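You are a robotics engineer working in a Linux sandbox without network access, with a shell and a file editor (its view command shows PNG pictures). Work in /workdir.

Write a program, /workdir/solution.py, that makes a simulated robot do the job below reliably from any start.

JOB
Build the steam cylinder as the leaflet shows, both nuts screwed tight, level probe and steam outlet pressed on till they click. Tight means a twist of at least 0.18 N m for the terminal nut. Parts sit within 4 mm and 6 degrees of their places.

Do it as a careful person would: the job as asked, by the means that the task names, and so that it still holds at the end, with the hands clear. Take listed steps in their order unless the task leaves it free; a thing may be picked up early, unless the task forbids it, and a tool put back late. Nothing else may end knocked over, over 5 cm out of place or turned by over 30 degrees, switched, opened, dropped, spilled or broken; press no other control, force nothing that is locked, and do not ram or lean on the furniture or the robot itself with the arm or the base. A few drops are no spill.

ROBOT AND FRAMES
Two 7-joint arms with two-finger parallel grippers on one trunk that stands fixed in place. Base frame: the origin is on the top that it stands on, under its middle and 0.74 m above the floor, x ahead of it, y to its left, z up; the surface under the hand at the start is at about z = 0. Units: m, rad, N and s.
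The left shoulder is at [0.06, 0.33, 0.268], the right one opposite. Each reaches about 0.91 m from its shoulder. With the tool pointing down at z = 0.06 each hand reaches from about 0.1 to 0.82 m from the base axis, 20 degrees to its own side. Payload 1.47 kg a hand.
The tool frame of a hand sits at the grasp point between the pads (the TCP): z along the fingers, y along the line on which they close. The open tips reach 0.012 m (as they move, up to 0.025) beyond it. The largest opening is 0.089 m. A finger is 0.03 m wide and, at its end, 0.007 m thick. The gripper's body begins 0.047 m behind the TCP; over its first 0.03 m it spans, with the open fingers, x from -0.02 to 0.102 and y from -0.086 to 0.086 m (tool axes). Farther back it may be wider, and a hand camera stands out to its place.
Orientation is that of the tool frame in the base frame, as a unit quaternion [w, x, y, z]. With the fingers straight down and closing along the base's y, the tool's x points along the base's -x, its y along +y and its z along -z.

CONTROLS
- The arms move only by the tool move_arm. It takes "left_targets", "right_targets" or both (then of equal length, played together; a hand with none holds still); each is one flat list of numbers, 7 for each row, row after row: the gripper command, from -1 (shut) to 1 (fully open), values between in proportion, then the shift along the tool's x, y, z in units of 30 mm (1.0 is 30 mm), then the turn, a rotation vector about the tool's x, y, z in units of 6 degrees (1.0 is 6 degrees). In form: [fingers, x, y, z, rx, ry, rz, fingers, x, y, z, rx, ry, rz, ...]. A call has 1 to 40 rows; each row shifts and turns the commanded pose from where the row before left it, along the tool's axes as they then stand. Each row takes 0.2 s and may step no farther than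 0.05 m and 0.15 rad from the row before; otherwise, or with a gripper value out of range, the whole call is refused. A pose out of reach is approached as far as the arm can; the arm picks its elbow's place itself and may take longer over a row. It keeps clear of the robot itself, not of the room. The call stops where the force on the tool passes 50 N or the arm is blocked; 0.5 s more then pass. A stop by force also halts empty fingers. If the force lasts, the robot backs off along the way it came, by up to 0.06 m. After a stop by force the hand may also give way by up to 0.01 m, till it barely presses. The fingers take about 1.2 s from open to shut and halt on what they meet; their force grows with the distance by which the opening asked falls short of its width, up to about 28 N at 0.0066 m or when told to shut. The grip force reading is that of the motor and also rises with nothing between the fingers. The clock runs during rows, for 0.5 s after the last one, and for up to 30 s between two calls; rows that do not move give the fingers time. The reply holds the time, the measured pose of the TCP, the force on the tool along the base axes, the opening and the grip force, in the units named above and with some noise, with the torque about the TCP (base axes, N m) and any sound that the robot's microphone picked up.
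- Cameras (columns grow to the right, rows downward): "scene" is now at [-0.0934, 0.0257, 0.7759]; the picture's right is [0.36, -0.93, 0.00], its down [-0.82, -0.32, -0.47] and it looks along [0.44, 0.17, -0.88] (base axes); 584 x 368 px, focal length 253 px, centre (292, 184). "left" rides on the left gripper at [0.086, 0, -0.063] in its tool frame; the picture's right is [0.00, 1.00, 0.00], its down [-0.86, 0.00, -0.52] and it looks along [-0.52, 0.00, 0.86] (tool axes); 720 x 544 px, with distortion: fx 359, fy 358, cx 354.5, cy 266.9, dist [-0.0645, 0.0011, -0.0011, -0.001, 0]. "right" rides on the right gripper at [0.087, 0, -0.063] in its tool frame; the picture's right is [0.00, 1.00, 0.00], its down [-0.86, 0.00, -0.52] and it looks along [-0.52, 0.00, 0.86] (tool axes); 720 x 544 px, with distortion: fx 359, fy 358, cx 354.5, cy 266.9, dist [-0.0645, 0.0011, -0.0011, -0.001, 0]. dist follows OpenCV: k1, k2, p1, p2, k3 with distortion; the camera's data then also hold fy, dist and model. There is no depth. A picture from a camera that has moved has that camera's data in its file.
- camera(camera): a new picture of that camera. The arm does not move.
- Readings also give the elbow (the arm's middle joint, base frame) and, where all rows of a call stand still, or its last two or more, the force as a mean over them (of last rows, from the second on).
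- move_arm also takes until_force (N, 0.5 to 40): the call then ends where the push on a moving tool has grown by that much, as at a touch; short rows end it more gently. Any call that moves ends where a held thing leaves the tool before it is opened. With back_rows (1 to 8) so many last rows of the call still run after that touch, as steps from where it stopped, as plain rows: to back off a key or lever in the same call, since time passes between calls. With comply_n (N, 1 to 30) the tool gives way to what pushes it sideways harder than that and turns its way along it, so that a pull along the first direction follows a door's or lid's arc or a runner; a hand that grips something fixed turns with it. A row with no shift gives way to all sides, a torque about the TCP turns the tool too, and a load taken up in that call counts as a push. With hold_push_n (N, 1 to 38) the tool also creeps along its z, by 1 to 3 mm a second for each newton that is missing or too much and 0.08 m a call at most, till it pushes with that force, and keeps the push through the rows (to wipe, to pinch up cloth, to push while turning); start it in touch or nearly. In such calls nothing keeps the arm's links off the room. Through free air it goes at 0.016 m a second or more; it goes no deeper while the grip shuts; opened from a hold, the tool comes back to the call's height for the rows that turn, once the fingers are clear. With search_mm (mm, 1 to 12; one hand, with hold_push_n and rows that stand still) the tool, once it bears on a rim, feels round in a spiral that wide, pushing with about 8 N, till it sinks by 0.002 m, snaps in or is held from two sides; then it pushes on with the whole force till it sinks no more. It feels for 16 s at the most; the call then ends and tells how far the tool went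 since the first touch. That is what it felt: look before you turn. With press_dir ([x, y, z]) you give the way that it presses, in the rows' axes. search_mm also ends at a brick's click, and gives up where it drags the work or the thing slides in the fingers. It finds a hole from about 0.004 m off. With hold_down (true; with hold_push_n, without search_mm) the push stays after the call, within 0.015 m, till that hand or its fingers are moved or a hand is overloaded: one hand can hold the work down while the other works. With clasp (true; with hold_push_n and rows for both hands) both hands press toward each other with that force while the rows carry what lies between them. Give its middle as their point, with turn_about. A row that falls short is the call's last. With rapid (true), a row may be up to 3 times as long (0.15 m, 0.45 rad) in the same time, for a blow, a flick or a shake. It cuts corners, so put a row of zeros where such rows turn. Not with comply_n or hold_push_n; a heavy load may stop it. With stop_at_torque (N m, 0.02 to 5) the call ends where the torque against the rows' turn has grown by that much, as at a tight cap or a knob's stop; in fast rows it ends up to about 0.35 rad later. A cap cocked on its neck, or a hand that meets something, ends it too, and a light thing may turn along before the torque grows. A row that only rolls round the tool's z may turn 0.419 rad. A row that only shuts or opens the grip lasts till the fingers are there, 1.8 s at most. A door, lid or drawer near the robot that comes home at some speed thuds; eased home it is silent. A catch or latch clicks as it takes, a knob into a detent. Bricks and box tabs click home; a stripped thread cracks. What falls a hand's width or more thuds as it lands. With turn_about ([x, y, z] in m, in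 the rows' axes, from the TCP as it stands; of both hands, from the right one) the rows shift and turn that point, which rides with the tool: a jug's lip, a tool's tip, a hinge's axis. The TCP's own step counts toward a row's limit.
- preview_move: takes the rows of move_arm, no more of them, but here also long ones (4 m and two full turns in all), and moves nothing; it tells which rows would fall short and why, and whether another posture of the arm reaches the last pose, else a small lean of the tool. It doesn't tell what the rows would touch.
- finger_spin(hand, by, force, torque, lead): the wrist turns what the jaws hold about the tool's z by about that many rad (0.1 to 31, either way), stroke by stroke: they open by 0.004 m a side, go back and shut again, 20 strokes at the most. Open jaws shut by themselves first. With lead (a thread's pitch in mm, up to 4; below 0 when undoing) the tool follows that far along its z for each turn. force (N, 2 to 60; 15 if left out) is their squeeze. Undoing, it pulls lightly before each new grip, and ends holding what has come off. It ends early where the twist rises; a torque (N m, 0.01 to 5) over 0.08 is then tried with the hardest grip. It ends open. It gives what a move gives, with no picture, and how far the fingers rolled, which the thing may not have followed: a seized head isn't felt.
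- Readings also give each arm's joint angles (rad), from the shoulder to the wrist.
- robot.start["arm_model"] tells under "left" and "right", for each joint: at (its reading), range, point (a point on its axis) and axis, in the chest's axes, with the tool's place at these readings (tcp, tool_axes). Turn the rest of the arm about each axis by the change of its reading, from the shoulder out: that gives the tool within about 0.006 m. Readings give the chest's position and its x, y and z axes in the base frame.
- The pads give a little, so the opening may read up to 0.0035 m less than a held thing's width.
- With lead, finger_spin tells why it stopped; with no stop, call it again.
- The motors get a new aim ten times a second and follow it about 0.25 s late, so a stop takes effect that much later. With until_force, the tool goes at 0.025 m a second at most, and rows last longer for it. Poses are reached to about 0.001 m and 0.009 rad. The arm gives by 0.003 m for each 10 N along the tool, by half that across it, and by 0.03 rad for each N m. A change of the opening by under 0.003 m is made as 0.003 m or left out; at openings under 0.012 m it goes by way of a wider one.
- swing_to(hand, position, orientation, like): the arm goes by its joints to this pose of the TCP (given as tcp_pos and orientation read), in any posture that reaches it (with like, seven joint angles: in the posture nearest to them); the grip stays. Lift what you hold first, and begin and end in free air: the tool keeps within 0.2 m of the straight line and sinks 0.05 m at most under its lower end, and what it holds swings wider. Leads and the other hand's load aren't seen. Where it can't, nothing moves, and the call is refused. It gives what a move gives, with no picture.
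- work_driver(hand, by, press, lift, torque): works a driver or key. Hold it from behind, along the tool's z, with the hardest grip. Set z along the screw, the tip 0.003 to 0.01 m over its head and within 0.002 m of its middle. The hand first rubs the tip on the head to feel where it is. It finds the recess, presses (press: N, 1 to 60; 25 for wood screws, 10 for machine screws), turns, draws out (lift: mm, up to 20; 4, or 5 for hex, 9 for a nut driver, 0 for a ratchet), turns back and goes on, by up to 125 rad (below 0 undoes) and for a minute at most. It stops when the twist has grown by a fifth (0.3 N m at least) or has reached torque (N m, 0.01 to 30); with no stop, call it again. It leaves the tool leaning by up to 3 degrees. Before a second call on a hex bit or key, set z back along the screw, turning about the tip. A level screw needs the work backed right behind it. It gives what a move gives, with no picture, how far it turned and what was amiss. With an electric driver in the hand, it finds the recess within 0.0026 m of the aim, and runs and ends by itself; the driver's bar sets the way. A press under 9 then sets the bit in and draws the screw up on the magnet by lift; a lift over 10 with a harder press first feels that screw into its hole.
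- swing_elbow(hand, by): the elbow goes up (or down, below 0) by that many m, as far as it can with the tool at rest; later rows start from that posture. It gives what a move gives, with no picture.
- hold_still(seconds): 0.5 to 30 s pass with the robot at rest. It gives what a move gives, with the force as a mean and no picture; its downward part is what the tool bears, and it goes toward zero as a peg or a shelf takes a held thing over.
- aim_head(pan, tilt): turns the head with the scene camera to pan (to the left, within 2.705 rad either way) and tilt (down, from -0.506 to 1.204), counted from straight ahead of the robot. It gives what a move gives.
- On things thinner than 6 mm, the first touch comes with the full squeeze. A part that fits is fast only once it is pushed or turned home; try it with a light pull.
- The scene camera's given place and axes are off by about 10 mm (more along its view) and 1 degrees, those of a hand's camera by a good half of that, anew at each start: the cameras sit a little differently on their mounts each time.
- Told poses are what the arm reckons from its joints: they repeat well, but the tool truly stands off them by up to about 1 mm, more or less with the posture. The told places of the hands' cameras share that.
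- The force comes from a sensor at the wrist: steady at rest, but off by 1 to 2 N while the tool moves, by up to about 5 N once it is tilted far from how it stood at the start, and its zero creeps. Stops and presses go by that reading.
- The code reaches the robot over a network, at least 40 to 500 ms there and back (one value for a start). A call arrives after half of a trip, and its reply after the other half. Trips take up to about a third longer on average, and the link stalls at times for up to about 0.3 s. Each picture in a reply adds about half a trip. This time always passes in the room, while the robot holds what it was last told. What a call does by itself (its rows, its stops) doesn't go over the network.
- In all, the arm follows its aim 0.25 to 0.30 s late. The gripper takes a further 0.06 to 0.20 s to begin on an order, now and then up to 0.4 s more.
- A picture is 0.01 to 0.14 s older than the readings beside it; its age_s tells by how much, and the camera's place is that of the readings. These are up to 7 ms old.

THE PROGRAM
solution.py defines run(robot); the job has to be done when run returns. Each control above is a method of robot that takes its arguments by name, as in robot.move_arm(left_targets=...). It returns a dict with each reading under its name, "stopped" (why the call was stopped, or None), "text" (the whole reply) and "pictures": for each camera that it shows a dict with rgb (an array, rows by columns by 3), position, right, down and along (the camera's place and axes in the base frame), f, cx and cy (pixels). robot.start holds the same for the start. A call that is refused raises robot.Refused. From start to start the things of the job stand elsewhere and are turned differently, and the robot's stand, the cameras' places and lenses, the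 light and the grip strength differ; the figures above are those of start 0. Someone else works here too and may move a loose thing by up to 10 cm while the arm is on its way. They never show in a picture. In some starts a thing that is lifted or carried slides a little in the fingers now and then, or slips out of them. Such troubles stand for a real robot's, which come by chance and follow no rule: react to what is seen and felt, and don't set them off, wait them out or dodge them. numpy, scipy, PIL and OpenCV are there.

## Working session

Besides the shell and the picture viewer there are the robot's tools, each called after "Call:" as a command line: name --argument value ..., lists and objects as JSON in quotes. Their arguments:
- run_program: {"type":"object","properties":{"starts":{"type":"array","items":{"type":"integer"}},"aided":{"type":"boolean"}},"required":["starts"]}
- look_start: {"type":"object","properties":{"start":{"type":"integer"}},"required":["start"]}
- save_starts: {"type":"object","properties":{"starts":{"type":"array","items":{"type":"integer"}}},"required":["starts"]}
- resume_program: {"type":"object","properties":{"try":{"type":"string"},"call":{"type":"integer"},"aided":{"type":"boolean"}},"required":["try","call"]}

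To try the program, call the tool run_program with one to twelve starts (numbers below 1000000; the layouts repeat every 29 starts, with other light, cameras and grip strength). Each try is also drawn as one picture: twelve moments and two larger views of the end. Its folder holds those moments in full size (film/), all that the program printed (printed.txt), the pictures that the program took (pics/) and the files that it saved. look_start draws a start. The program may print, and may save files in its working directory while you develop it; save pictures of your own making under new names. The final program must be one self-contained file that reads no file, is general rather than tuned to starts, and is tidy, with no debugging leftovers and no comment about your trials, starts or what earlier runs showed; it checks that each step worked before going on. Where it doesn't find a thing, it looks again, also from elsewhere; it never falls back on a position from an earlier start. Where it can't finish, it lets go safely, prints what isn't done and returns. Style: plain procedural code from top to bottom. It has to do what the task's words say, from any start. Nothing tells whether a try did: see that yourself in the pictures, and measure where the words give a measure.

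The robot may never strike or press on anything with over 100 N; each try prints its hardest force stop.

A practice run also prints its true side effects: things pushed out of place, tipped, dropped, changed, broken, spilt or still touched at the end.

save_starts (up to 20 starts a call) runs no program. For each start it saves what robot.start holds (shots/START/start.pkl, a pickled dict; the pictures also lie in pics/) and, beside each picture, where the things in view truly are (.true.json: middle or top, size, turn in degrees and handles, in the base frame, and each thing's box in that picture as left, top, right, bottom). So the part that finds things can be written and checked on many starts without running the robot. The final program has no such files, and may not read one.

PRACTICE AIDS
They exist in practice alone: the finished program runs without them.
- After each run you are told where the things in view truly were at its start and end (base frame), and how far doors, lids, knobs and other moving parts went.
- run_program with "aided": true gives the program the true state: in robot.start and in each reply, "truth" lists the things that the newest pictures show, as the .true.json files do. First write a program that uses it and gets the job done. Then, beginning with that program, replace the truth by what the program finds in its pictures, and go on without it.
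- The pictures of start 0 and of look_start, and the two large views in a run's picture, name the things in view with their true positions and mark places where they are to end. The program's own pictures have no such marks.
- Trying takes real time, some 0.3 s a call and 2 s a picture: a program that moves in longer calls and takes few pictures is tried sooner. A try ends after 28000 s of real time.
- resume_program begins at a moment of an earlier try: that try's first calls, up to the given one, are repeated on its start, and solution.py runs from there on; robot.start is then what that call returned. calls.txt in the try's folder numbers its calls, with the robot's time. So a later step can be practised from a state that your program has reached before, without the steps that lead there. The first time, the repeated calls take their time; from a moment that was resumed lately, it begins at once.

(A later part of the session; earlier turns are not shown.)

Call:
run_program --starts '[1016,1018,1019,1022,1025,1026,1027,1031,1034,1040,1042,1043]' --aided true

```text
start 1016: the program ran to its end; ended at 1398 s after 616 calls; force stops 0; side effects: none; picture: runs/037_start1016/film.png
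truly, at the start (base frame, m): tall strainer middle [0.459, 0.012, 0.066], turned 2.0 degrees; electrode middle [0.43, -0.032, 0.092], turned -90.0 degrees; electrode middle [0.43, -0.097, 0.092], turned -90.0 degrees; spacer bar middle [0.225, 0.13, 0.027], turned -90.0 degrees; rim gasket middle [0.27, 0.32, 0.025], turned -90.0 degrees; cylinder lid middle [0.44, 0.32, 0.024], turned -90.0 degrees; sealing washer middle [0.32, -0.03, 0.024], turned -90.0 degrees; sealing washer middle [0.32, -0.09, 0.024], turned -90.0 degrees; terminal nut middle [0.286, -0.208, 0.019], turned -99.0 degrees; terminal nut middle [0.174, 0.098, 0.013], turned 75.0 degrees; level probe middle [0.291, -0.264, 0.02], turned 64.0 degrees; steam outlet middle [0.195, -0.13, 0.027], turned -143.0 degrees; cylinder shell middle [0.355, 0.13, 0.081], turned -90.0 degrees; cylinder kit board middle [0.355, 0.13, 0.024], turned -90.0 degrees; cylinder leaflet middle [0.637, 0.345, 0.133], turned -90.0 degrees
truly, at the end (base frame, m): tall strainer middle [0.392, 0.02, 0.027], turned 90.0 degrees; electrode middle [0.43, -0.033, 0.092], turned -90.0 degrees; electrode middle [0.43, -0.097, 0.092], turned -90.0 degrees; spacer bar middle [0.225, 0.13, 0.027], turned -90.0 degrees; rim gasket middle [0.27, 0.32, 0.025], turned -90.0 degrees; cylinder lid middle [0.44, 0.32, 0.024], turned -90.0 degrees; sealing washer middle [0.32, -0.03, 0.024], turned -90.0 degrees; sealing washer middle [0.32, -0.09, 0.024], turned -90.0 degrees; terminal nut middle [0.286, -0.208, 0.019], turned -99.0 degrees; terminal nut middle [0.174, 0.098, 0.013], turned 75.0 degrees; level probe middle [0.291, -0.264, 0.02], turned 64.0 degrees; steam outlet middle [0.195, -0.13, 0.027], turned -143.0 degrees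; blue work t-shirt middle [0.358, -0.408, 0.048], its own corners (two of the hem, then the upper outer ends) [[0.349, -0.315, 0.009], [0.377, -0.419, 0.006], [0.228, -0.328, 0.016], [0.417, -0.339, 0.005]], the middle of its top edge [0.325, -0.517, 0.009], 12% lying open; white laundry tote middle [0.335, -0.416, 0.038], turned -180.0 degrees; red plug middle [0.224, 0.588, 0.007], turned -90.0 degrees; red plug middle [0.224, 0.612, 0.007], turned -90.0 degrees
Setback: the right hand was stopped: stopped in row 8 (right hand): the held thing left the tool; the commanded pose is now the measured one
Setback: the fingers missed the strainer
Setback: the fingers missed the strainer
Setback: the fingers missed the strainer
Setback: no way was found to grip the strainer
Setback: no way was found to grip the strainer
Setback: no way was found to grip the strainer
Setback: no way was found to grip the strainer
Not done: strainer, electrode, electrode, bar, gasket, lid, washer, washer, nut, nut, probe, outlet

start 1018: the program ran to its end; ended at 1329 s after 752 calls; force stops 0; side effects: none; picture: runs/037_start1018/film.png
truly, at the start (base frame, m): tall strainer middle [0.47, -0.087, 0.066], turned 16.0 degrees; electrode middle [0.43, 0.018, 0.092], turned -90.0 degrees; electrode middle [0.43, -0.047, 0.092], turned -90.0 degrees; spacer bar middle [0.225, 0.18, 0.027], turned -90.0 degrees; rim gasket middle [0.27, 0.37, 0.025], turned -90.0 degrees; cylinder lid middle [0.44, 0.37, 0.024], turned -90.0 degrees; sealing washer middle [0.32, 0.02, 0.024], turned -90.0 degrees; sealing washer middle [0.32, -0.04, 0.024], turned -90.0 degrees; terminal nut middle [0.273, 0.05, 0.019], turned -9.0 degrees; terminal nut middle [0.227,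 -0.167, 0.019], turned -71.0 degrees; level probe middle [0.171, -0.126, 0.008], turned -161.0 degrees; steam outlet middle [0.206, 0.072, 0.027], turned -106.0 degrees; cylinder shell middle [0.355, 0.18, 0.081], turned -90.0 degrees; cylinder kit board middle [0.355, 0.18, 0.024], turned -90.0 degrees; blue work t-shirt middle [0.358, -0.358, 0.048], its own corners (two of the hem, then the upper outer ends) [[0.349, -0.265, 0.009], [0.377, -0.368, 0.006], [0.228, -0.277, 0.016], [0.417, -0.289, 0.005]], the middle of its top edge [0.326, -0.467, 0.009], 12% lying open; white laundry tote middle [0.335, -0.366, 0.038], turned -180.0 degrees
truly, at the end (base frame, m): electrode middle [0.354, 0.13, 0.104], turned -91.0 degrees; electrode middle [0.355, 0.23, 0.104], turned -91.0 degrees; rim gasket middle [0.356, 0.18, 0.14], turned -119.0 degrees; cylinder lid middle [0.355, 0.18, 0.154], turned -90.0 degrees; sealing washer middle [0.355, 0.23, 0.164], turned -65.0 degrees; sealing washer middle [0.355, 0.13, 0.164], turned -96.0 degrees; terminal nut middle [0.355, 0.23, 0.174], turned 8.0 degrees; terminal nut middle [0.354, 0.13, 0.174], turned -46.0 degrees; level probe middle [0.307, 0.18, 0.15], turned -69.0 degrees; steam outlet middle [0.355, 0.18, 0.173], turned -100.0 degrees; blue work t-shirt middle [0.358, -0.358, 0.048], its own corners (two of the hem, then the upper outer ends) [[0.349, -0.265, 0.009], [0.377, -0.368, 0.006], [0.228, -0.277, 0.016], [0.417, -0.289, 0.005]], the middle of its top edge [0.326, -0.467, 0.009], 12% lying open; white laundry tote middle [0.335, -0.366, 0.038], turned -180.0 degrees; red lead middle [0.381, 0.651, 0.003]; yellow lead middle [0.381, 0.698, 0.003]; green lead middle [0.381, 0.745, 0.003]; blue lead middle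 [0.381, 0.791, 0.003]
The steam cylinder is built.

start 1019: the program ran to its end; ended at 1661 s after 977 calls; force stops 0; side effects: none; picture: runs/037_start1019/film.png
truly, at the start (base frame, m): tall strainer middle [0.5, -0.022, 0.066], turned -155.0 degrees; electrode middle [0.43, 0.068, 0.092], turned -90.0 degrees; electrode middle [0.43, 0.003, 0.092], turned -90.0 degrees; spacer bar middle [0.225, 0.23, 0.027], turned -90.0 degrees; rim gasket middle [0.27, 0.42, 0.025], turned -90.0 degrees; cylinder lid middle [0.44, 0.42, 0.024], turned -90.0 degrees; sealing washer middle [0.32, 0.07, 0.024], turned -90.0 degrees; sealing washer middle [0.32, 0.01, 0.024], turned -90.0 degrees; terminal nut middle [0.212, 0.108, 0.019], turned -131.0 degrees; terminal nut middle [0.157, 0.004, 0.007], turned -44.0 degrees; level probe middle [0.295, -0.097, 0.02], turned 86.0 degrees; steam outlet middle [0.198, -0.057, 0.027], turned 62.0 degrees; cylinder leaflet middle [0.644, 0.403, 0.133], turned -89.0 degrees; cylinder shell middle [0.355, 0.23, 0.081], turned -90.0 degrees; cylinder kit board middle [0.355, 0.23, 0.024], turned -90.0 degrees; red lead middle [0.381, 0.7, 0.003]
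truly, at the end (base frame, m): electrode middle [0.355, 0.28, 0.104], turned -91.0 degrees; electrode middle [0.354, 0.18, 0.104], turned -91.0 degrees; rim gasket middle [0.356, 0.229, 0.14], turned -134.0 degrees; cylinder lid middle [0.355, 0.23, 0.154], turned -90.0 degrees; sealing washer middle [0.355, 0.28, 0.164], turned -53.0 degrees; terminal nut middle [0.355, 0.28, 0.174], turned -45.0 degrees; terminal nut middle [0.354, 0.18, 0.174], turned -7.0 degrees; level probe middle [0.307, 0.231, 0.15], turned -17.0 degrees; steam outlet middle [0.355, 0.23, 0.173], turned -111.0 degrees; blue work t-shirt middle [0.358, -0.308, 0.048], its own corners (two of the hem, then the upper outer ends) [[0.349, -0.215, 0.009], [0.377, -0.319, 0.006], [0.228, -0.228, 0.016], [0.417, -0.239, 0.005]], the middle of its top edge [0.325, -0.417, 0.009], 12% lying open; red plug middle [0.224, 0.688, 0.007], turned -90.0 degrees; red plug middle [0.224, 0.712, 0.007], turned -90.0 degrees; red lead middle [0.381, 0.7, 0.003]; white laundry tote middle [0.335, -0.316, 0.038], turned -180.0 degrees; yellow plug middle [0.224, 0.735, 0.007], turned -90.0 degrees; yellow lead middle [0.381, 0.748, 0.003]
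Setback: the bar has slipped
Setback: the left hand was stopped: stopped in row 5 (left hand): the held thing left the tool; the commanded pose is now the measured one
Setback: the left hand was stopped: stopped in row 7 (left hand): the held thing left the tool; the commanded pose is now the measured one
The steam cylinder is built.

start 1022: the program ran to its end; ended at 1559 s after 843 calls; force stops 0; side effects: none; picture: runs/037_start1022/film.png
truly, at the start (base frame, m): tall strainer middle [0.581, 0.075, 0.015], turned -89.0 degrees; electrode middle [0.43, 0.018, 0.092], turned -90.0 degrees; electrode middle [0.43, -0.047, 0.092], turned -90.0 degrees; spacer bar middle [0.225, 0.18, 0.027], turned -90.0 degrees; rim gasket middle [0.27, 0.37, 0.025], turned -90.0 degrees; cylinder lid middle [0.44, 0.37, 0.024], turned -90.0 degrees; sealing washer middle [0.32, 0.02, 0.024], turned -90.0 degrees; sealing washer middle [0.32, -0.04, 0.024], turned -90.0 degrees; terminal nut middle [0.222, -0.161, 0.019], turned -97.0 degrees; terminal nut middle [0.283, -0.173, 0.019], turned -112.0 degrees; level probe middle [0.337, -0.078, 0.02], turned -61.0 degrees; steam outlet middle [0.225, 0.017, 0.027], turned -81.0 degrees; cylinder shell middle [0.355, 0.18, 0.081], turned -90.0 degrees; cylinder kit board middle [0.355, 0.18, 0.024], turned -90.0 degrees; cylinder leaflet middle [0.641, 0.367, 0.133], turned -91.0 degrees; blue work t-shirt middle [0.358, -0.358, 0.048], its own corners (two of the hem, then the upper outer ends) [[0.349, -0.265, 0.009], [0.377, -0.368, 0.006], [0.228, -0.277, 0.016], [0.417, -0.289, 0.005]], the middle of its top edge [0.326, -0.467, 0.009], 12% lying open
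truly, at the end (base frame, m): electrode middle [0.355, 0.23, 0.104], turned -90.0 degrees; electrode middle [0.356, 0.129, 0.104], turned -91.0 degrees; cylinder lid middle [0.356, 0.179, 0.154], turned -89.0 degrees; sealing washer middle [0.355, 0.229, 0.164], turned -61.0 degrees; sealing washer middle [0.356, 0.129, 0.164], turned -104.0 degrees; terminal nut middle [0.355, 0.23, 0.174], turned -49.0 degrees; terminal nut middle [0.356, 0.129, 0.174], turned -88.0 degrees; level probe middle [0.308, 0.179, 0.15], turned 40.0 degrees; steam outlet middle [0.356, 0.179, 0.173], turned -100.0 degrees; blue work t-shirt middle [0.358, -0.358, 0.048], its own corners (two of the hem, then the upper outer ends) [[0.349, -0.265, 0.009], [0.377, -0.368, 0.006], [0.228, -0.277, 0.016], [0.417, -0.289, 0.005]], the middle of its top edge [0.326, -0.467, 0.009], 12% lying open; white laundry tote middle [0.335, -0.366, 0.038], turned -180.0 degrees; red lead middle [0.381, 0.651, 0.003]; yellow lead middle [0.381, 0.698, 0.003]; green lead middle [0.381, 0.745, 0.003]; blue lead middle [0.381, 0.791, 0.003]
Setback: the left hand was stopped: stopped (left hand): the held thing left the tool; the commanded pose is now the measured one
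The steam cylinder is built.

start 1025: the program ran to its end; ended at 1508 s after 798 calls; force stops 0; side effects: none; picture: runs/037_start1025/film.png
truly, at the start (base frame, m): tall strainer middle [0.499, -0.017, 0.066], turned -151.0 degrees; electrode middle [0.43, -0.082, 0.092], turned -90.0 degrees; electrode middle [0.43, -0.147, 0.092], turned -90.0 degrees; spacer bar middle [0.225, 0.08, 0.027], turned -90.0 degrees; rim gasket middle [0.27, 0.27, 0.025], turned -90.0 degrees; cylinder lid middle [0.44, 0.27, 0.024], turned -90.0 degrees; sealing washer middle [0.32, -0.08, 0.024], turned -90.0 degrees; sealing washer middle [0.32, -0.14, 0.024], turned -90.0 degrees; terminal nut middle [0.279, -0.235, 0.019], turned -163.0 degrees; terminal nut middle [0.307, -0.037, 0.019], turned -61.0 degrees; level probe middle [0.217, -0.294, 0.02], turned -2.0 degrees; steam outlet middle [0.132, -0.134, 0.015], turned -177.0 degrees; cylinder shell middle [0.355, 0.08, 0.081], turned -90.0 degrees; cylinder kit board middle [0.355, 0.08, 0.024], turned -90.0 degrees; blue work t-shirt middle [0.358, -0.458, 0.048], its own corners (two of the hem, then the upper outer ends) [[0.349, -0.365, 0.009], [0.377, -0.468, 0.006], [0.228, -0.377, 0.016], [0.417, -0.389, 0.005]], the middle of its top edge [0.326, -0.567, 0.009], 12% lying open; cylinder leaflet middle [0.639, 0.303, 0.133], turned -89.0 degrees
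truly, at the end (base frame, m): electrode middle [0.356, 0.031, 0.104], turned -90.0 degrees; electrode middle [0.355, 0.131, 0.104], turned -91.0 degrees; rim gasket middle [0.356, 0.08, 0.14], turned -180.0 degrees; cylinder lid middle [0.356, 0.081, 0.154], turned -89.0 degrees; sealing washer middle [0.355, 0.131, 0.164], turned -52.0 degrees; sealing washer middle [0.356, 0.031, 0.164], turned -87.0 degrees; terminal nut middle [0.356, 0.031, 0.174], turned -147.0 degrees; terminal nut middle [0.355, 0.131, 0.174], turned 124.0 degrees; level probe middle [0.308, 0.08, 0.15], turned 57.0 degrees; steam outlet middle [0.356, 0.081, 0.173], turned 17.0 degrees; blue work t-shirt middle [0.358, -0.458, 0.048], its own corners (two of the hem, then the upper outer ends) [[0.349, -0.365, 0.009], [0.377, -0.468, 0.006], [0.228, -0.377, 0.016], [0.417, -0.389, 0.005]], the middle of its top edge [0.326, -0.567, 0.009], 12% lying open; white laundry tote middle [0.335, -0.466, 0.038], turned -180.0 degrees; yellow plug middle [0.224, 0.609, 0.007], turned -90.0 degrees; red lead middle [0.381, 0.551, 0.003]; yellow lead middle [0.381, 0.598, 0.003]; green lead middle [0.381, 0.645, 0.003]
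The steam cylinder is built.

start 1026: the program ran to its end; ended at 1469 s after 827 calls; force stops 0; side effects: none; picture: runs/037_start1026/film.png
truly, at the start (base frame, m): tall strainer middle [0.52, -0.15, 0.066], turned -167.0 degrees; electrode middle [0.43, -0.082, 0.092], turned -90.0 degrees; electrode middle [0.43, -0.147, 0.092], turned -90.0 degrees; spacer bar middle [0.225, 0.08, 0.027], turned -90.0 degrees; rim gasket middle [0.27, 0.27, 0.025], turned -90.0 degrees; cylinder lid middle [0.44, 0.27, 0.024], turned -90.0 degrees; sealing washer middle [0.32, -0.08, 0.024], turned -90.0 degrees; sealing washer middle [0.32, -0.14, 0.024], turned -90.0 degrees; terminal nut middle [0.177, -0.273, 0.012], turned -62.0 degrees; terminal nut middle [0.207, -0.063, 0.019], turned -117.0 degrees; level probe middle [0.254, -0.308, 0.02], turned 15.0 degrees; steam outlet middle [0.245, -0.247, 0.027], turned 143.0 degrees; cylinder shell middle [0.355, 0.08, 0.081], turned -90.0 degrees; cylinder kit board middle [0.355, 0.08, 0.024], turned -90.0 degrees; cylinder leaflet middle [0.637, 0.295, 0.133], turned -90.0 degrees; blue work t-shirt middle [0.358, -0.458, 0.048], its own corners (two of the hem, then the upper outer ends) [[0.349, -0.365, 0.009], [0.377, -0.469, 0.006], [0.228, -0.378, 0.016], [0.417, -0.389, 0.005]], the middle of its top edge [0.325, -0.567, 0.009], 12% lying open
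truly, at the end (base frame, m): electrode middle [0.355, 0.13, 0.104], turned -90.0 degrees; electrode middle [0.355, 0.03, 0.104], turned -90.0 degrees; rim gasket middle [0.356, 0.08, 0.14], turned -59.0 degrees; cylinder lid middle [0.355, 0.079, 0.154], turned -89.0 degrees; sealing washer middle [0.356, 0.029, 0.164], turned -72.0 degrees; sealing washer middle [0.355, 0.129, 0.164], turned -73.0 degrees; terminal nut middle [0.355, 0.03, 0.174], turned -88.0 degrees; terminal nut middle [0.355, 0.13, 0.174], turned -79.0 degrees; level probe middle [0.307, 0.079, 0.15], turned 65.0 degrees; steam outlet middle [0.355, 0.079, 0.173], turned -21.0 degrees; blue work t-shirt middle [0.358, -0.458, 0.048], its own corners (two of the hem, then the upper outer ends) [[0.349, -0.365, 0.009], [0.377, -0.469, 0.006], [0.228, -0.378, 0.016], [0.417, -0.389, 0.005]], the middle of its top edge [0.325, -0.567, 0.009], 12% lying open; white laundry tote middle [0.335, -0.466, 0.038], turned -180.0 degrees; red lead middle [0.381, 0.55, 0.003]; yellow lead middle [0.381, 0.598, 0.003]; green lead middle [0.381, 0.644, 0.003]; blue lead middle [0.381, 0.691, 0.003]
The steam cylinder is built.

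start 1027: the program ran to its end; ended at 1651 s after 838 calls; force stops 0; side effects: none; picture: runs/037_start1027/film.png
truly, at the start (base frame, m): tall strainer middle [0.51, 0.066, 0.066], turned 45.0 degrees; electrode middle [0.43, 0.018, 0.092], turned -90.0 degrees; electrode middle [0.43, -0.047, 0.092], turned -90.0 degrees; spacer bar middle [0.225, 0.18, 0.027], turned -90.0 degrees; rim gasket middle [0.27, 0.37, 0.025], turned -90.0 degrees; cylinder lid middle [0.44, 0.37, 0.024], turned -90.0 degrees; sealing washer middle [0.32, 0.02, 0.024], turned -90.0 degrees; sealing washer middle [0.32, -0.04, 0.024], turned -90.0 degrees; terminal nut middle [0.274, -0.203, 0.019], turned 162.0 degrees; terminal nut middle [0.15, -0.161, 0.007], turned -91.0 degrees; level probe middle [0.301, -0.075, 0.02], turned 1.0 degrees; steam outlet middle [0.246, -0.057, 0.027], turned 89.0 degrees; cylinder shell middle [0.355, 0.18, 0.081], turned -90.0 degrees; blue work t-shirt middle [0.358, -0.358, 0.048], its own corners (two of the hem, then the upper outer ends) [[0.349, -0.265, 0.009], [0.377, -0.368, 0.006], [0.228, -0.277, 0.016], [0.417, -0.289, 0.005]], the middle of its top edge [0.326, -0.467, 0.009], 12% lying open; white laundry tote middle [0.335, -0.366, 0.038], turned -180.0 degrees; cylinder kit board middle [0.355, 0.18, 0.024], turned -90.0 degrees
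truly, at the end (base frame, m): electrode middle [0.355, 0.131, 0.104], turned -91.0 degrees; electrode middle [0.354, 0.231, 0.104], turned -91.0 degrees; rim gasket middle [0.356, 0.18, 0.14], turned -123.0 degrees; cylinder lid middle [0.355, 0.18, 0.154], turned -89.0 degrees; sealing washer middle [0.354, 0.23, 0.164], turned -31.0 degrees; sealing washer middle [0.356, 0.13, 0.164], turned -76.0 degrees; terminal nut middle [0.354, 0.231, 0.174], turned 165.0 degrees; terminal nut middle [0.355, 0.131, 0.174], turned 102.0 degrees; level probe middle [0.307, 0.18, 0.151], turned 67.0 degrees; steam outlet middle [0.355, 0.18, 0.173], turned -104.0 degrees; blue work t-shirt middle [0.358, -0.358, 0.048], its own corners (two of the hem, then the upper outer ends) [[0.349, -0.265, 0.009], [0.377, -0.368, 0.006], [0.228, -0.277, 0.016], [0.417, -0.289, 0.005]], the middle of its top edge [0.326, -0.467, 0.009], 12% lying open; white laundry tote middle [0.335, -0.366, 0.038], turned -180.0 degrees; red lead middle [0.381, 0.651, 0.003]; yellow lead middle [0.381, 0.698, 0.003]; green lead middle [0.381, 0.745, 0.003]; blue lead middle [0.381, 0.791, 0.003]
The steam cylinder is built.

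start 1031: the program ran to its end; ended at 1435 s after 795 calls; force stops 0; side effects: none; picture: runs/037_start1031/film.png
truly, at the start (base frame, m): tall strainer middle [0.465, -0.207, 0.066], turned 148.0 degrees; electrode middle [0.43, -0.032, 0.092], turned -90.0 degrees; electrode middle [0.43, -0.097, 0.092], turned -90.0 degrees; spacer bar middle [0.225, 0.13, 0.027], turned -90.0 degrees; rim gasket middle [0.27, 0.32, 0.025], turned -90.0 degrees; cylinder lid middle [0.44, 0.32, 0.024], turned -90.0 degrees; sealing washer middle [0.32, -0.03, 0.024], turned -90.0 degrees; sealing washer middle [0.32, -0.09, 0.024], turned -90.0 degrees; terminal nut middle [0.293, 0.019, 0.019], turned -169.0 degrees; terminal nut middle [0.296, -0.222, 0.019], turned 105.0 degrees; level probe middle [0.181, -0.085, 0.014], turned -125.0 degrees; steam outlet middle [0.118, -0.053, 0.015], turned 81.0 degrees; cylinder shell middle [0.355, 0.13, 0.081], turned -90.0 degrees; cylinder kit board middle [0.355, 0.13, 0.024], turned -90.0 degrees; blue work t-shirt middle [0.358, -0.408, 0.048], its own corners (two of the hem, then the upper outer ends) [[0.349, -0.315, 0.009], [0.377, -0.418, 0.006], [0.228, -0.327, 0.016], [0.417, -0.339, 0.005]], the middle of its top edge [0.326, -0.517, 0.009], 12% lying open; cylinder leaflet middle [0.646, 0.357, 0.133], turned -89.0 degrees
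truly, at the end (base frame, m): electrode middle [0.355, 0.08, 0.104], turned -91.0 degrees; electrode middle [0.355, 0.18, 0.104], turned -91.0 degrees; rim gasket middle [0.356, 0.13, 0.14], turned -93.0 degrees; cylinder lid middle [0.355, 0.13, 0.154], turned -90.0 degrees; sealing washer middle [0.355, 0.08, 0.164], turned -66.0 degrees; sealing washer middle [0.354, 0.18, 0.164], turned -83.0 degrees; terminal nut middle [0.355, 0.18, 0.174], turned 157.0 degrees; terminal nut middle [0.355, 0.08, 0.174], turned 132.0 degrees; level probe middle [0.307, 0.13, 0.15], turned -120.0 degrees; steam outlet middle [0.355, 0.13, 0.173], turned -149.0 degrees; blue work t-shirt middle [0.358, -0.408, 0.048], its own corners (two of the hem, then the upper outer ends) [[0.349, -0.315, 0.009], [0.377, -0.418, 0.006], [0.228, -0.327, 0.016], [0.417, -0.339, 0.005]], the middle of its top edge [0.326, -0.517, 0.009], 12% lying open; white laundry tote middle [0.335, -0.416, 0.038], turned -180.0 degrees; red lead middle [0.381, 0.601, 0.003]; yellow lead middle [0.381, 0.648, 0.003]; green lead middle [0.381, 0.695, 0.003]; blue lead middle [0.381, 0.741, 0.003]
The steam cylinder is built.

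start 1034: the program ran to its end; ended at 1702 s after 883 calls; force stops 0; side effects: none; picture: runs/037_start1034/film.png
truly, at the start (base frame, m): tall strainer middle [0.443, -0.182, 0.066], turned 93.0 degrees; electrode middle [0.43, 0.018, 0.092], turned -90.0 degrees; electrode middle [0.43, -0.047, 0.092], turned -90.0 degrees; spacer bar middle [0.225, 0.18, 0.027], turned -90.0 degrees; rim gasket middle [0.27, 0.37, 0.025], turned -90.0 degrees; cylinder lid middle [0.44, 0.37, 0.024], turned -90.0 degrees; sealing washer middle [0.32, 0.02, 0.024], turned -90.0 degrees; sealing washer middle [0.32, -0.04, 0.024], turned -90.0 degrees; terminal nut middle [0.24, 0.037, 0.019], turned -47.0 degrees; terminal nut middle [0.177, 0.236, 0.012], turned -41.0 degrees; level probe middle [0.312, -0.079, 0.02], turned 58.0 degrees; steam outlet middle [0.298, -0.218, 0.027], turned -40.0 degrees; cylinder shell middle [0.355, 0.18, 0.081], turned -90.0 degrees; cylinder kit board middle [0.355, 0.18, 0.024], turned -90.0 degrees; cylinder leaflet middle [0.643, 0.434, 0.133], turned -89.0 degrees; blue work t-shirt middle [0.358, -0.358, 0.048], its own corners (two of the hem, then the upper outer ends) [[0.349, -0.265, 0.009], [0.377, -0.369, 0.006], [0.228, -0.278, 0.016], [0.417, -0.289, 0.005]], the middle of its top edge [0.325, -0.467, 0.009], 12% lying open
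truly, at the end (base frame, m): electrode middle [0.355, 0.13, 0.104], turned -91.0 degrees; electrode middle [0.355, 0.23, 0.104], turned -91.0 degrees; cylinder lid middle [0.356, 0.18, 0.154], turned -90.0 degrees; sealing washer middle [0.355, 0.13, 0.164], turned -102.0 degrees; sealing washer middle [0.356, 0.23, 0.164], turned -62.0 degrees; terminal nut middle [0.355, 0.23, 0.174], turned -83.0 degrees; terminal nut middle [0.355, 0.13, 0.174], turned -122.0 degrees; level probe middle [0.307, 0.18, 0.15], turned -27.0 degrees; steam outlet middle [0.356, 0.18, 0.173], turned -89.0 degrees; blue work t-shirt middle [0.358, -0.358, 0.048], its own corners (two of the hem, then the upper outer ends) [[0.349, -0.265, 0.009], [0.377, -0.369, 0.006], [0.228, -0.278, 0.016], [0.417, -0.289, 0.005]], the middle of its top edge [0.325, -0.467, 0.009], 12% lying open; white laundry tote middle [0.335, -0.366, 0.038], turned -180.0 degrees; red lead middle [0.381, 0.65, 0.003]; yellow lead middle [0.381, 0.698, 0.003]; green lead middle [0.381, 0.744, 0.003]; blue lead middle [0.381, 0.791, 0.003]; cylinder leaflet middle [0.643, 0.434, 0.133], turned -89.0 degrees
Setback: the bar has slipped
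Setback: the nut has slipped
The steam cylinder is built.

start 1040: the program ran to its end; ended at 1685 s after 908 calls; force stops 0; side effects: none; picture: runs/037_start1040/film.png
truly, at the start (base frame, m): tall strainer middle [0.473, -0.093, 0.066], turned -70.0 degrees; electrode middle [0.43, 0.018, 0.092], turned -90.0 degrees; electrode middle [0.43, -0.047, 0.092], turned -90.0 degrees; spacer bar middle [0.225, 0.18, 0.027], turned -90.0 degrees; rim gasket middle [0.27, 0.37, 0.025], turned -90.0 degrees; cylinder lid middle [0.449, 0.392, 0.024], turned -179.0 degrees; sealing washer middle [0.32, 0.02, 0.024], turned -90.0 degrees; sealing washer middle [0.32, -0.04, 0.024], turned -90.0 degrees; terminal nut middle [0.176, -0.115, 0.013], turned 94.0 degrees; terminal nut middle [0.249, -0.09, 0.019], turned -73.0 degrees; level probe middle [0.211, -0.032, 0.02], turned 0.0 degrees; steam outlet middle [0.26, 0.051, 0.027], turned -124.0 degrees; cylinder shell middle [0.355, 0.18, 0.081], turned -90.0 degrees; cylinder kit board middle [0.355, 0.18, 0.024], turned -90.0 degrees; cylinder leaflet middle [0.637, 0.395, 0.133], turned -90.0 degrees; blue work t-shirt middle [0.358, -0.358, 0.048], its own corners (two of the hem, then the upper outer ends) [[0.349, -0.265, 0.009], [0.377, -0.368, 0.006], [0.228, -0.277, 0.016], [0.417, -0.289, 0.005]], the middle of its top edge [0.326, -0.467, 0.009], 12% lying open
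truly, at the end (base frame, m): electrode middle [0.356, 0.131, 0.104], turned -91.0 degrees; electrode middle [0.355, 0.231, 0.104], turned -91.0 degrees; rim gasket middle [0.356, 0.18, 0.14], turned -128.0 degrees; cylinder lid middle [0.355, 0.18, 0.154], turned -89.0 degrees; sealing washer middle [0.355, 0.23, 0.164], turned -57.0 degrees; sealing washer middle [0.356, 0.13, 0.164], turned -59.0 degrees; terminal nut middle [0.356, 0.131, 0.174], turned -121.0 degrees; terminal nut middle [0.355, 0.231, 0.174], turned -29.0 degrees; level probe middle [0.307, 0.179, 0.15], turned 32.0 degrees; steam outlet middle [0.356, 0.18, 0.173], turned 35.0 degrees; blue work t-shirt middle [0.358, -0.358, 0.048], its own corners (two of the hem, then the upper outer ends) [[0.349, -0.265, 0.009], [0.377, -0.368, 0.006], [0.228, -0.277, 0.016], [0.417, -0.289, 0.005]], the middle of its top edge [0.326, -0.467, 0.009], 12% lying open; white laundry tote middle [0.335, -0.366, 0.038], turned -180.0 degrees; red lead middle [0.381, 0.651, 0.003]; yellow lead middle [0.381, 0.698, 0.003]; green lead middle [0.381, 0.745, 0.003]; blue lead middle [0.381, 0.791, 0.003]
Setback: the right hand was stopped: stopped (right hand): the held thing left the tool; the commanded pose is now the measured one
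Setback: the bar has slipped
Setback: the right hand was stopped: stopped (right hand): the held thing left the tool; the commanded pose is now the measured one
The steam cylinder is built.

start 1042: the program ran to its end; ended at 1428 s after 770 calls; force stops 0; side effects: none; picture: runs/037_start1042/film.png
truly, at the start (base frame, m): tall strainer middle [0.51, 0.058, 0.066], turned 158.0 degrees; electrode middle [0.43, 0.018, 0.092], turned -90.0 degrees; electrode middle [0.43, -0.047, 0.092], turned -90.0 degrees; spacer bar middle [0.225, 0.18, 0.027], turned -90.0 degrees; rim gasket middle [0.27, 0.37, 0.025], turned -90.0 degrees; cylinder lid middle [0.44, 0.37, 0.024], turned -90.0 degrees; sealing washer middle [0.32, 0.02, 0.024], turned -90.0 degrees; sealing washer middle [0.32, -0.04, 0.024], turned -90.0 degrees; terminal nut middle [0.227, -0.082, 0.019], turned -60.0 degrees; terminal nut middle [0.339, -0.176, 0.019], turned -55.0 degrees; level probe middle [0.163, -0.133, 0.008], turned 173.0 degrees; steam outlet middle [0.126, 0.051, 0.015], turned -13.0 degrees; cylinder shell middle [0.355, 0.18, 0.081], turned -90.0 degrees; blue work t-shirt middle [0.358, -0.358, 0.048], its own corners (two of the hem, then the upper outer ends) [[0.349, -0.265, 0.009], [0.377, -0.368, 0.006], [0.228, -0.277, 0.016], [0.417, -0.289, 0.005]], the middle of its top edge [0.326, -0.467, 0.009], 12% lying open; cylinder kit board middle [0.355, 0.18, 0.024], turned -90.0 degrees; white laundry tote middle [0.335, -0.366, 0.038], turned -180.0 degrees
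truly, at the end (base frame, m): electrode middle [0.355, 0.13, 0.104], turned -91.0 degrees; electrode middle [0.356, 0.23, 0.104], turned -91.0 degrees; cylinder lid middle [0.356, 0.18, 0.154], turned -90.0 degrees; sealing washer middle [0.356, 0.13, 0.164], turned -77.0 degrees; sealing washer middle [0.356, 0.23, 0.164], turned -79.0 degrees; terminal nut middle [0.355, 0.13, 0.174], turned -35.0 degrees; terminal nut middle [0.356, 0.23, 0.174], turned -28.0 degrees; level probe middle [0.308, 0.18, 0.15], turned -137.0 degrees; steam outlet middle [0.356, 0.18, 0.173], turned 79.0 degrees; blue work t-shirt middle [0.358, -0.358, 0.048], its own corners (two of the hem, then the upper outer ends) [[0.349, -0.265, 0.009], [0.377, -0.368, 0.006], [0.228, -0.277, 0.016], [0.417, -0.289, 0.005]], the middle of its top edge [0.326, -0.467, 0.009], 12% lying open; white laundry tote middle [0.335, -0.366, 0.038], turned -180.0 degrees; red lead middle [0.381, 0.651, 0.003]; yellow lead middle [0.381, 0.698, 0.003]; green lead middle [0.381, 0.745, 0.003]; blue lead middle [0.381, 0.791, 0.003]; cylinder leaflet middle [0.637, 0.395, 0.133], turned -90.0 degrees
The steam cylinder is built.

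start 1043: the program ran to its end; ended at 1700 s after 815 calls; force stops 0; side effects: none; picture: runs/037_start1043/film.png
truly, at the start (base frame, m): tall strainer middle [0.495, -0.104, 0.066], turned 37.0 degrees; electrode middle [0.43, 0.018, 0.092], turned -90.0 degrees; electrode middle [0.43, -0.047, 0.092], turned -90.0 degrees; spacer bar middle [0.225, 0.18, 0.027], turned -90.0 degrees; rim gasket middle [0.27, 0.37, 0.025], turned -90.0 degrees; cylinder lid middle [0.44, 0.37, 0.024], turned -90.0 degrees; sealing washer middle [0.32, 0.02, 0.024], turned -90.0 degrees; sealing washer middle [0.32, -0.04, 0.024], turned -90.0 degrees; terminal nut middle [0.256, -0.016, 0.019], turned 21.0 degrees; terminal nut middle [0.176, -0.15, 0.013], turned 89.0 degrees; level probe middle [0.261, -0.124, 0.02], turned 26.0 degrees; steam outlet middle [0.274, -0.206, 0.027], turned 4.0 degrees; cylinder shell middle [0.355, 0.18, 0.081], turned -90.0 degrees; blue work t-shirt middle [0.358, -0.358, 0.048], its own corners (two of the hem, then the upper outer ends) [[0.349, -0.265, 0.009], [0.377, -0.369, 0.006], [0.228, -0.278, 0.016], [0.417, -0.289, 0.005]], the middle of its top edge [0.325, -0.467, 0.009], 12% lying open; cylinder kit board middle [0.355, 0.18, 0.024], turned -90.0 degrees; white laundry tote middle [0.335, -0.366, 0.038], turned -180.0 degrees
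truly, at the end (base frame, m): electrode middle [0.355, 0.23, 0.104], turned -91.0 degrees; electrode middle [0.355, 0.13, 0.104], turned -91.0 degrees; rim gasket middle [0.356, 0.18, 0.14], turned -123.0 degrees; cylinder lid middle [0.356, 0.179, 0.154], turned -90.0 degrees; sealing washer middle [0.356, 0.229, 0.164], turned -71.0 degrees; sealing washer middle [0.355, 0.13, 0.164], turned -80.0 degrees; terminal nut middle [0.355, 0.23, 0.174], turned 50.0 degrees; terminal nut middle [0.355, 0.13, 0.174], turned -29.0 degrees; level probe middle [0.308, 0.18, 0.15], turned 15.0 degrees; steam outlet middle [0.356, 0.179, 0.173], turned -101.0 degrees; blue work t-shirt middle [0.358, -0.358, 0.048], its own corners (two of the hem, then the upper outer ends) [[0.349, -0.265, 0.009], [0.377, -0.369, 0.006], [0.228, -0.278, 0.016], [0.417, -0.289, 0.005]], the middle of its top edge [0.325, -0.467, 0.009], 12% lying open; white laundry tote middle [0.335, -0.366, 0.038], turned -180.0 degrees; red lead middle [0.381, 0.65, 0.003]; yellow lead middle [0.381, 0.698, 0.003]; green lead middle [0.381, 0.744, 0.003]; blue lead middle [0.381, 0.791, 0.003]
The steam cylinder is built.
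```

```bash
cd /workdir && cp -r src src_037; sed -n '4,60p' runs/037_start1016/log.txt | grep -v -E 'review|seated|STEP' | cut -c13-190 | head -36
```

```text
#42   lead 1 v1,2,7,8 0.22 nut [304.0, -271.7, 18.9] t180.0 h-180 ERR [18.0, -63.7, -0.1] true t0 y-99
#42   lead 2 v1,2,7,8 0.18 nut [170.2, 99.6, 11.3] t154.4 h117 ERR [-3.8, 1.6, -1.7] true t90 y75
#48   identify v15,16 0.43 nut [173.3, 97.0, 13.0] t90.0 h165 ERR [-0.7, -1.0, -0.0] true t90 y75
#48 stock 12 of 12 e[429, -33] t2 e[430, -98] t0 s[458, 11] t0 l[439, 320] t0 g[269, 320] t0 b[224, 129] t0 o[197, -135] t101 p[304, -273] t90 w[319, -31] t0 w[319, -91] t0 n[285
#58   identify v17,18 0.56 strainer [458.1, 10.9, 66.1] t0.0 h-0 ERR [-0.9, -1.1, 0.1] true t0 y2
#58   grasp right y-141 l0 [458.1, 11.0, 125.9] w 0.0128 open 0.0268 pad [0.0, 0.0, 14.9]
#64   follow v19 0.59 d [-0.1, -0.1, -0.0] strainer [458.0, 10.9, 66.0] t0.0 h-0 ERR [-1.0, -1.1, 0.0] true t0 y2
#68   DROP strainer 5.9 s after pick at [458.0, 10.9, 125.9] now [457.6, 11.0, 373.4] move_arm True
#68 PRINT Setback: the right hand was stopped: stopped in row 8 (right hand): the held thing left the tool; the commanded pose is now the measured one
#69   DROP strainer 6.8 s after pick at [458.0, 10.9, 125.9] now [457.6, 11.0, 373.4] move_arm False
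#94   identify v26,27 0.34 strainer [412.3, 40.2, 27.3] t90.0 h-0 ERR [20.3, 0.2, 0.3] true t90 y90
#94   lead 1 v22,23,24,25 0.23 nut [304.5, -274.8, 18.8] t0.0 h0 ERR [18.5, -66.8, -0.2] true t0 y-99
#94   lead 2 v22,23,24,25 0.16 nut [170.0, 96.3, 12.1] t158.3 h-109 ERR [-4.0, -1.7, -0.9] true t90 y75
#102   identify v28,29 0.44 nut [173.2, 97.0, 12.5] t90.0 h165 ERR [-0.8, -1.0, -0.5] true t90 y75
#102 stock 12 of 12 e[429, -34] t2 e[430, -98] t0 s[402, 40] t90 l[439, 320] t0 g[269, 320] t0 b[224, 129] t0 o[198, -135] t101 p[304, -273] t90 w[319, -31] t0 w[319, -91] t0 n[2
#112   identify v30,31 0.34 strainer [414.8, 40.3, 27.1] t90.0 h-0 ERR [22.8, 0.3, 0.1] true t90 y90
#112   grasp left y-180 l0 [467.8, 40.0, 42.0] w 0.0128 open 0.0268 pad [-8.0, 0.0, 14.9]
#119   follow v32 0.39 d [-3.4, -0.2, 0.0] strainer [411.5, 40.2, 27.1] t90.0 h-0 ERR [19.5, 0.2, 0.1] true t90 y90
#122 PRINT Setback: the fingers missed the strainer
#138   lead 1 v35,36,37,38 0.30 electrode [429.6, -97.9, 92.6] t0.1 h91 ERR [-0.4, -0.9, 0.6] true t1 y-90
#143   identify v39,40 0.44 electrode [428.6, -97.5, 91.8] t1.9 h90 ERR [-1.4, -0.5, -0.2] true t1 y-90
#153   identify v41,42 0.36 strainer [392.9, 40.6, 27.7] t90.0 h180 ERR [0.9, 0.6, 0.7] true t90 y90
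#153   lead 1 v35,36,37,38 0.21 nut [305.0, -274.9, 18.8] t0.0 h0 ERR [19.0, -66.9, -0.2] true t0 y-99
#153   lead 2 v35,36,37,38 0.17 nut [167.2, 96.5, 12.7] t155.3 h-123 ERR [-6.8, -1.5, -0.3] true t90 y75
#161   identify v43,44 0.43 nut [173.1, 97.0, 12.9] t90.0 h165 ERR [-0.9, -1.0, -0.1] true t90 y75
#161 stock 12 of 12 e[430, -34] t1 e[429, -98] t2 s[403, 40] t90 l[439, 320] t0 g[269, 320] t0 b[224, 129] t0 o[198, -135] t101 p[304, -272] t90 w[319, -91] t0 w[319, -30] t0 n[2
#171   identify v45,46 0.33 strainer [413.6, 40.2, 27.2] t90.0 h-0 ERR [21.6, 0.2, 0.2] true t90 y90
#171   grasp left y-180 l15 [470.7, 40.0, 41.4] w 0.0128 open 0.0268 pad [-8.0, 0.0, 17.0]
#178   follow v47 0.43 d [-1.8, -0.2, 0.0] strainer [411.8, 40.0, 27.1] t90.0 h-0 ERR [19.8, 0.0, 0.1] true t90 y90
#181 PRINT Setback: the fingers missed the strainer
#206   identify v54,55 0.32 strainer [413.3, 40.3, 27.6] t90.0 h-0 ERR [21.3, 0.3, 0.6] true t90 y90
#206   lead 1 v50,51,52,53 0.21 nut [304.6, -274.8, 18.6] t0.0 h0 ERR [18.6, -66.8, -0.4] true t0 y-99
#206   lead 2 v50,51,52,53 0.17 nut [169.7, 99.3, 12.2] t158.4 h121 ERR [-4.3, 1.3, -0.8] true t90 y75
#214   identify v56,57 0.39 nut [173.4, 97.1, 13.4] t90.0 h164 ERR [-0.6, -0.9, 0.4] true t90 y75
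#214 stock 12 of 12 e[430, -33] t0 e[430, -98] t0 s[403, 40] t90 l[439, 320] t0 g[269, 320] t0 b[224, 129] t0 o[198, -135] t101 p[304, -273] t90 w[319, -91] t0 w[319, -31] t0 n[2
#224   identify v58,59 0.35 strainer [412.5, 40.3, 27.3] t90.0 h-0 ERR [20.5, 0.3, 0.3] true t90 y90
```

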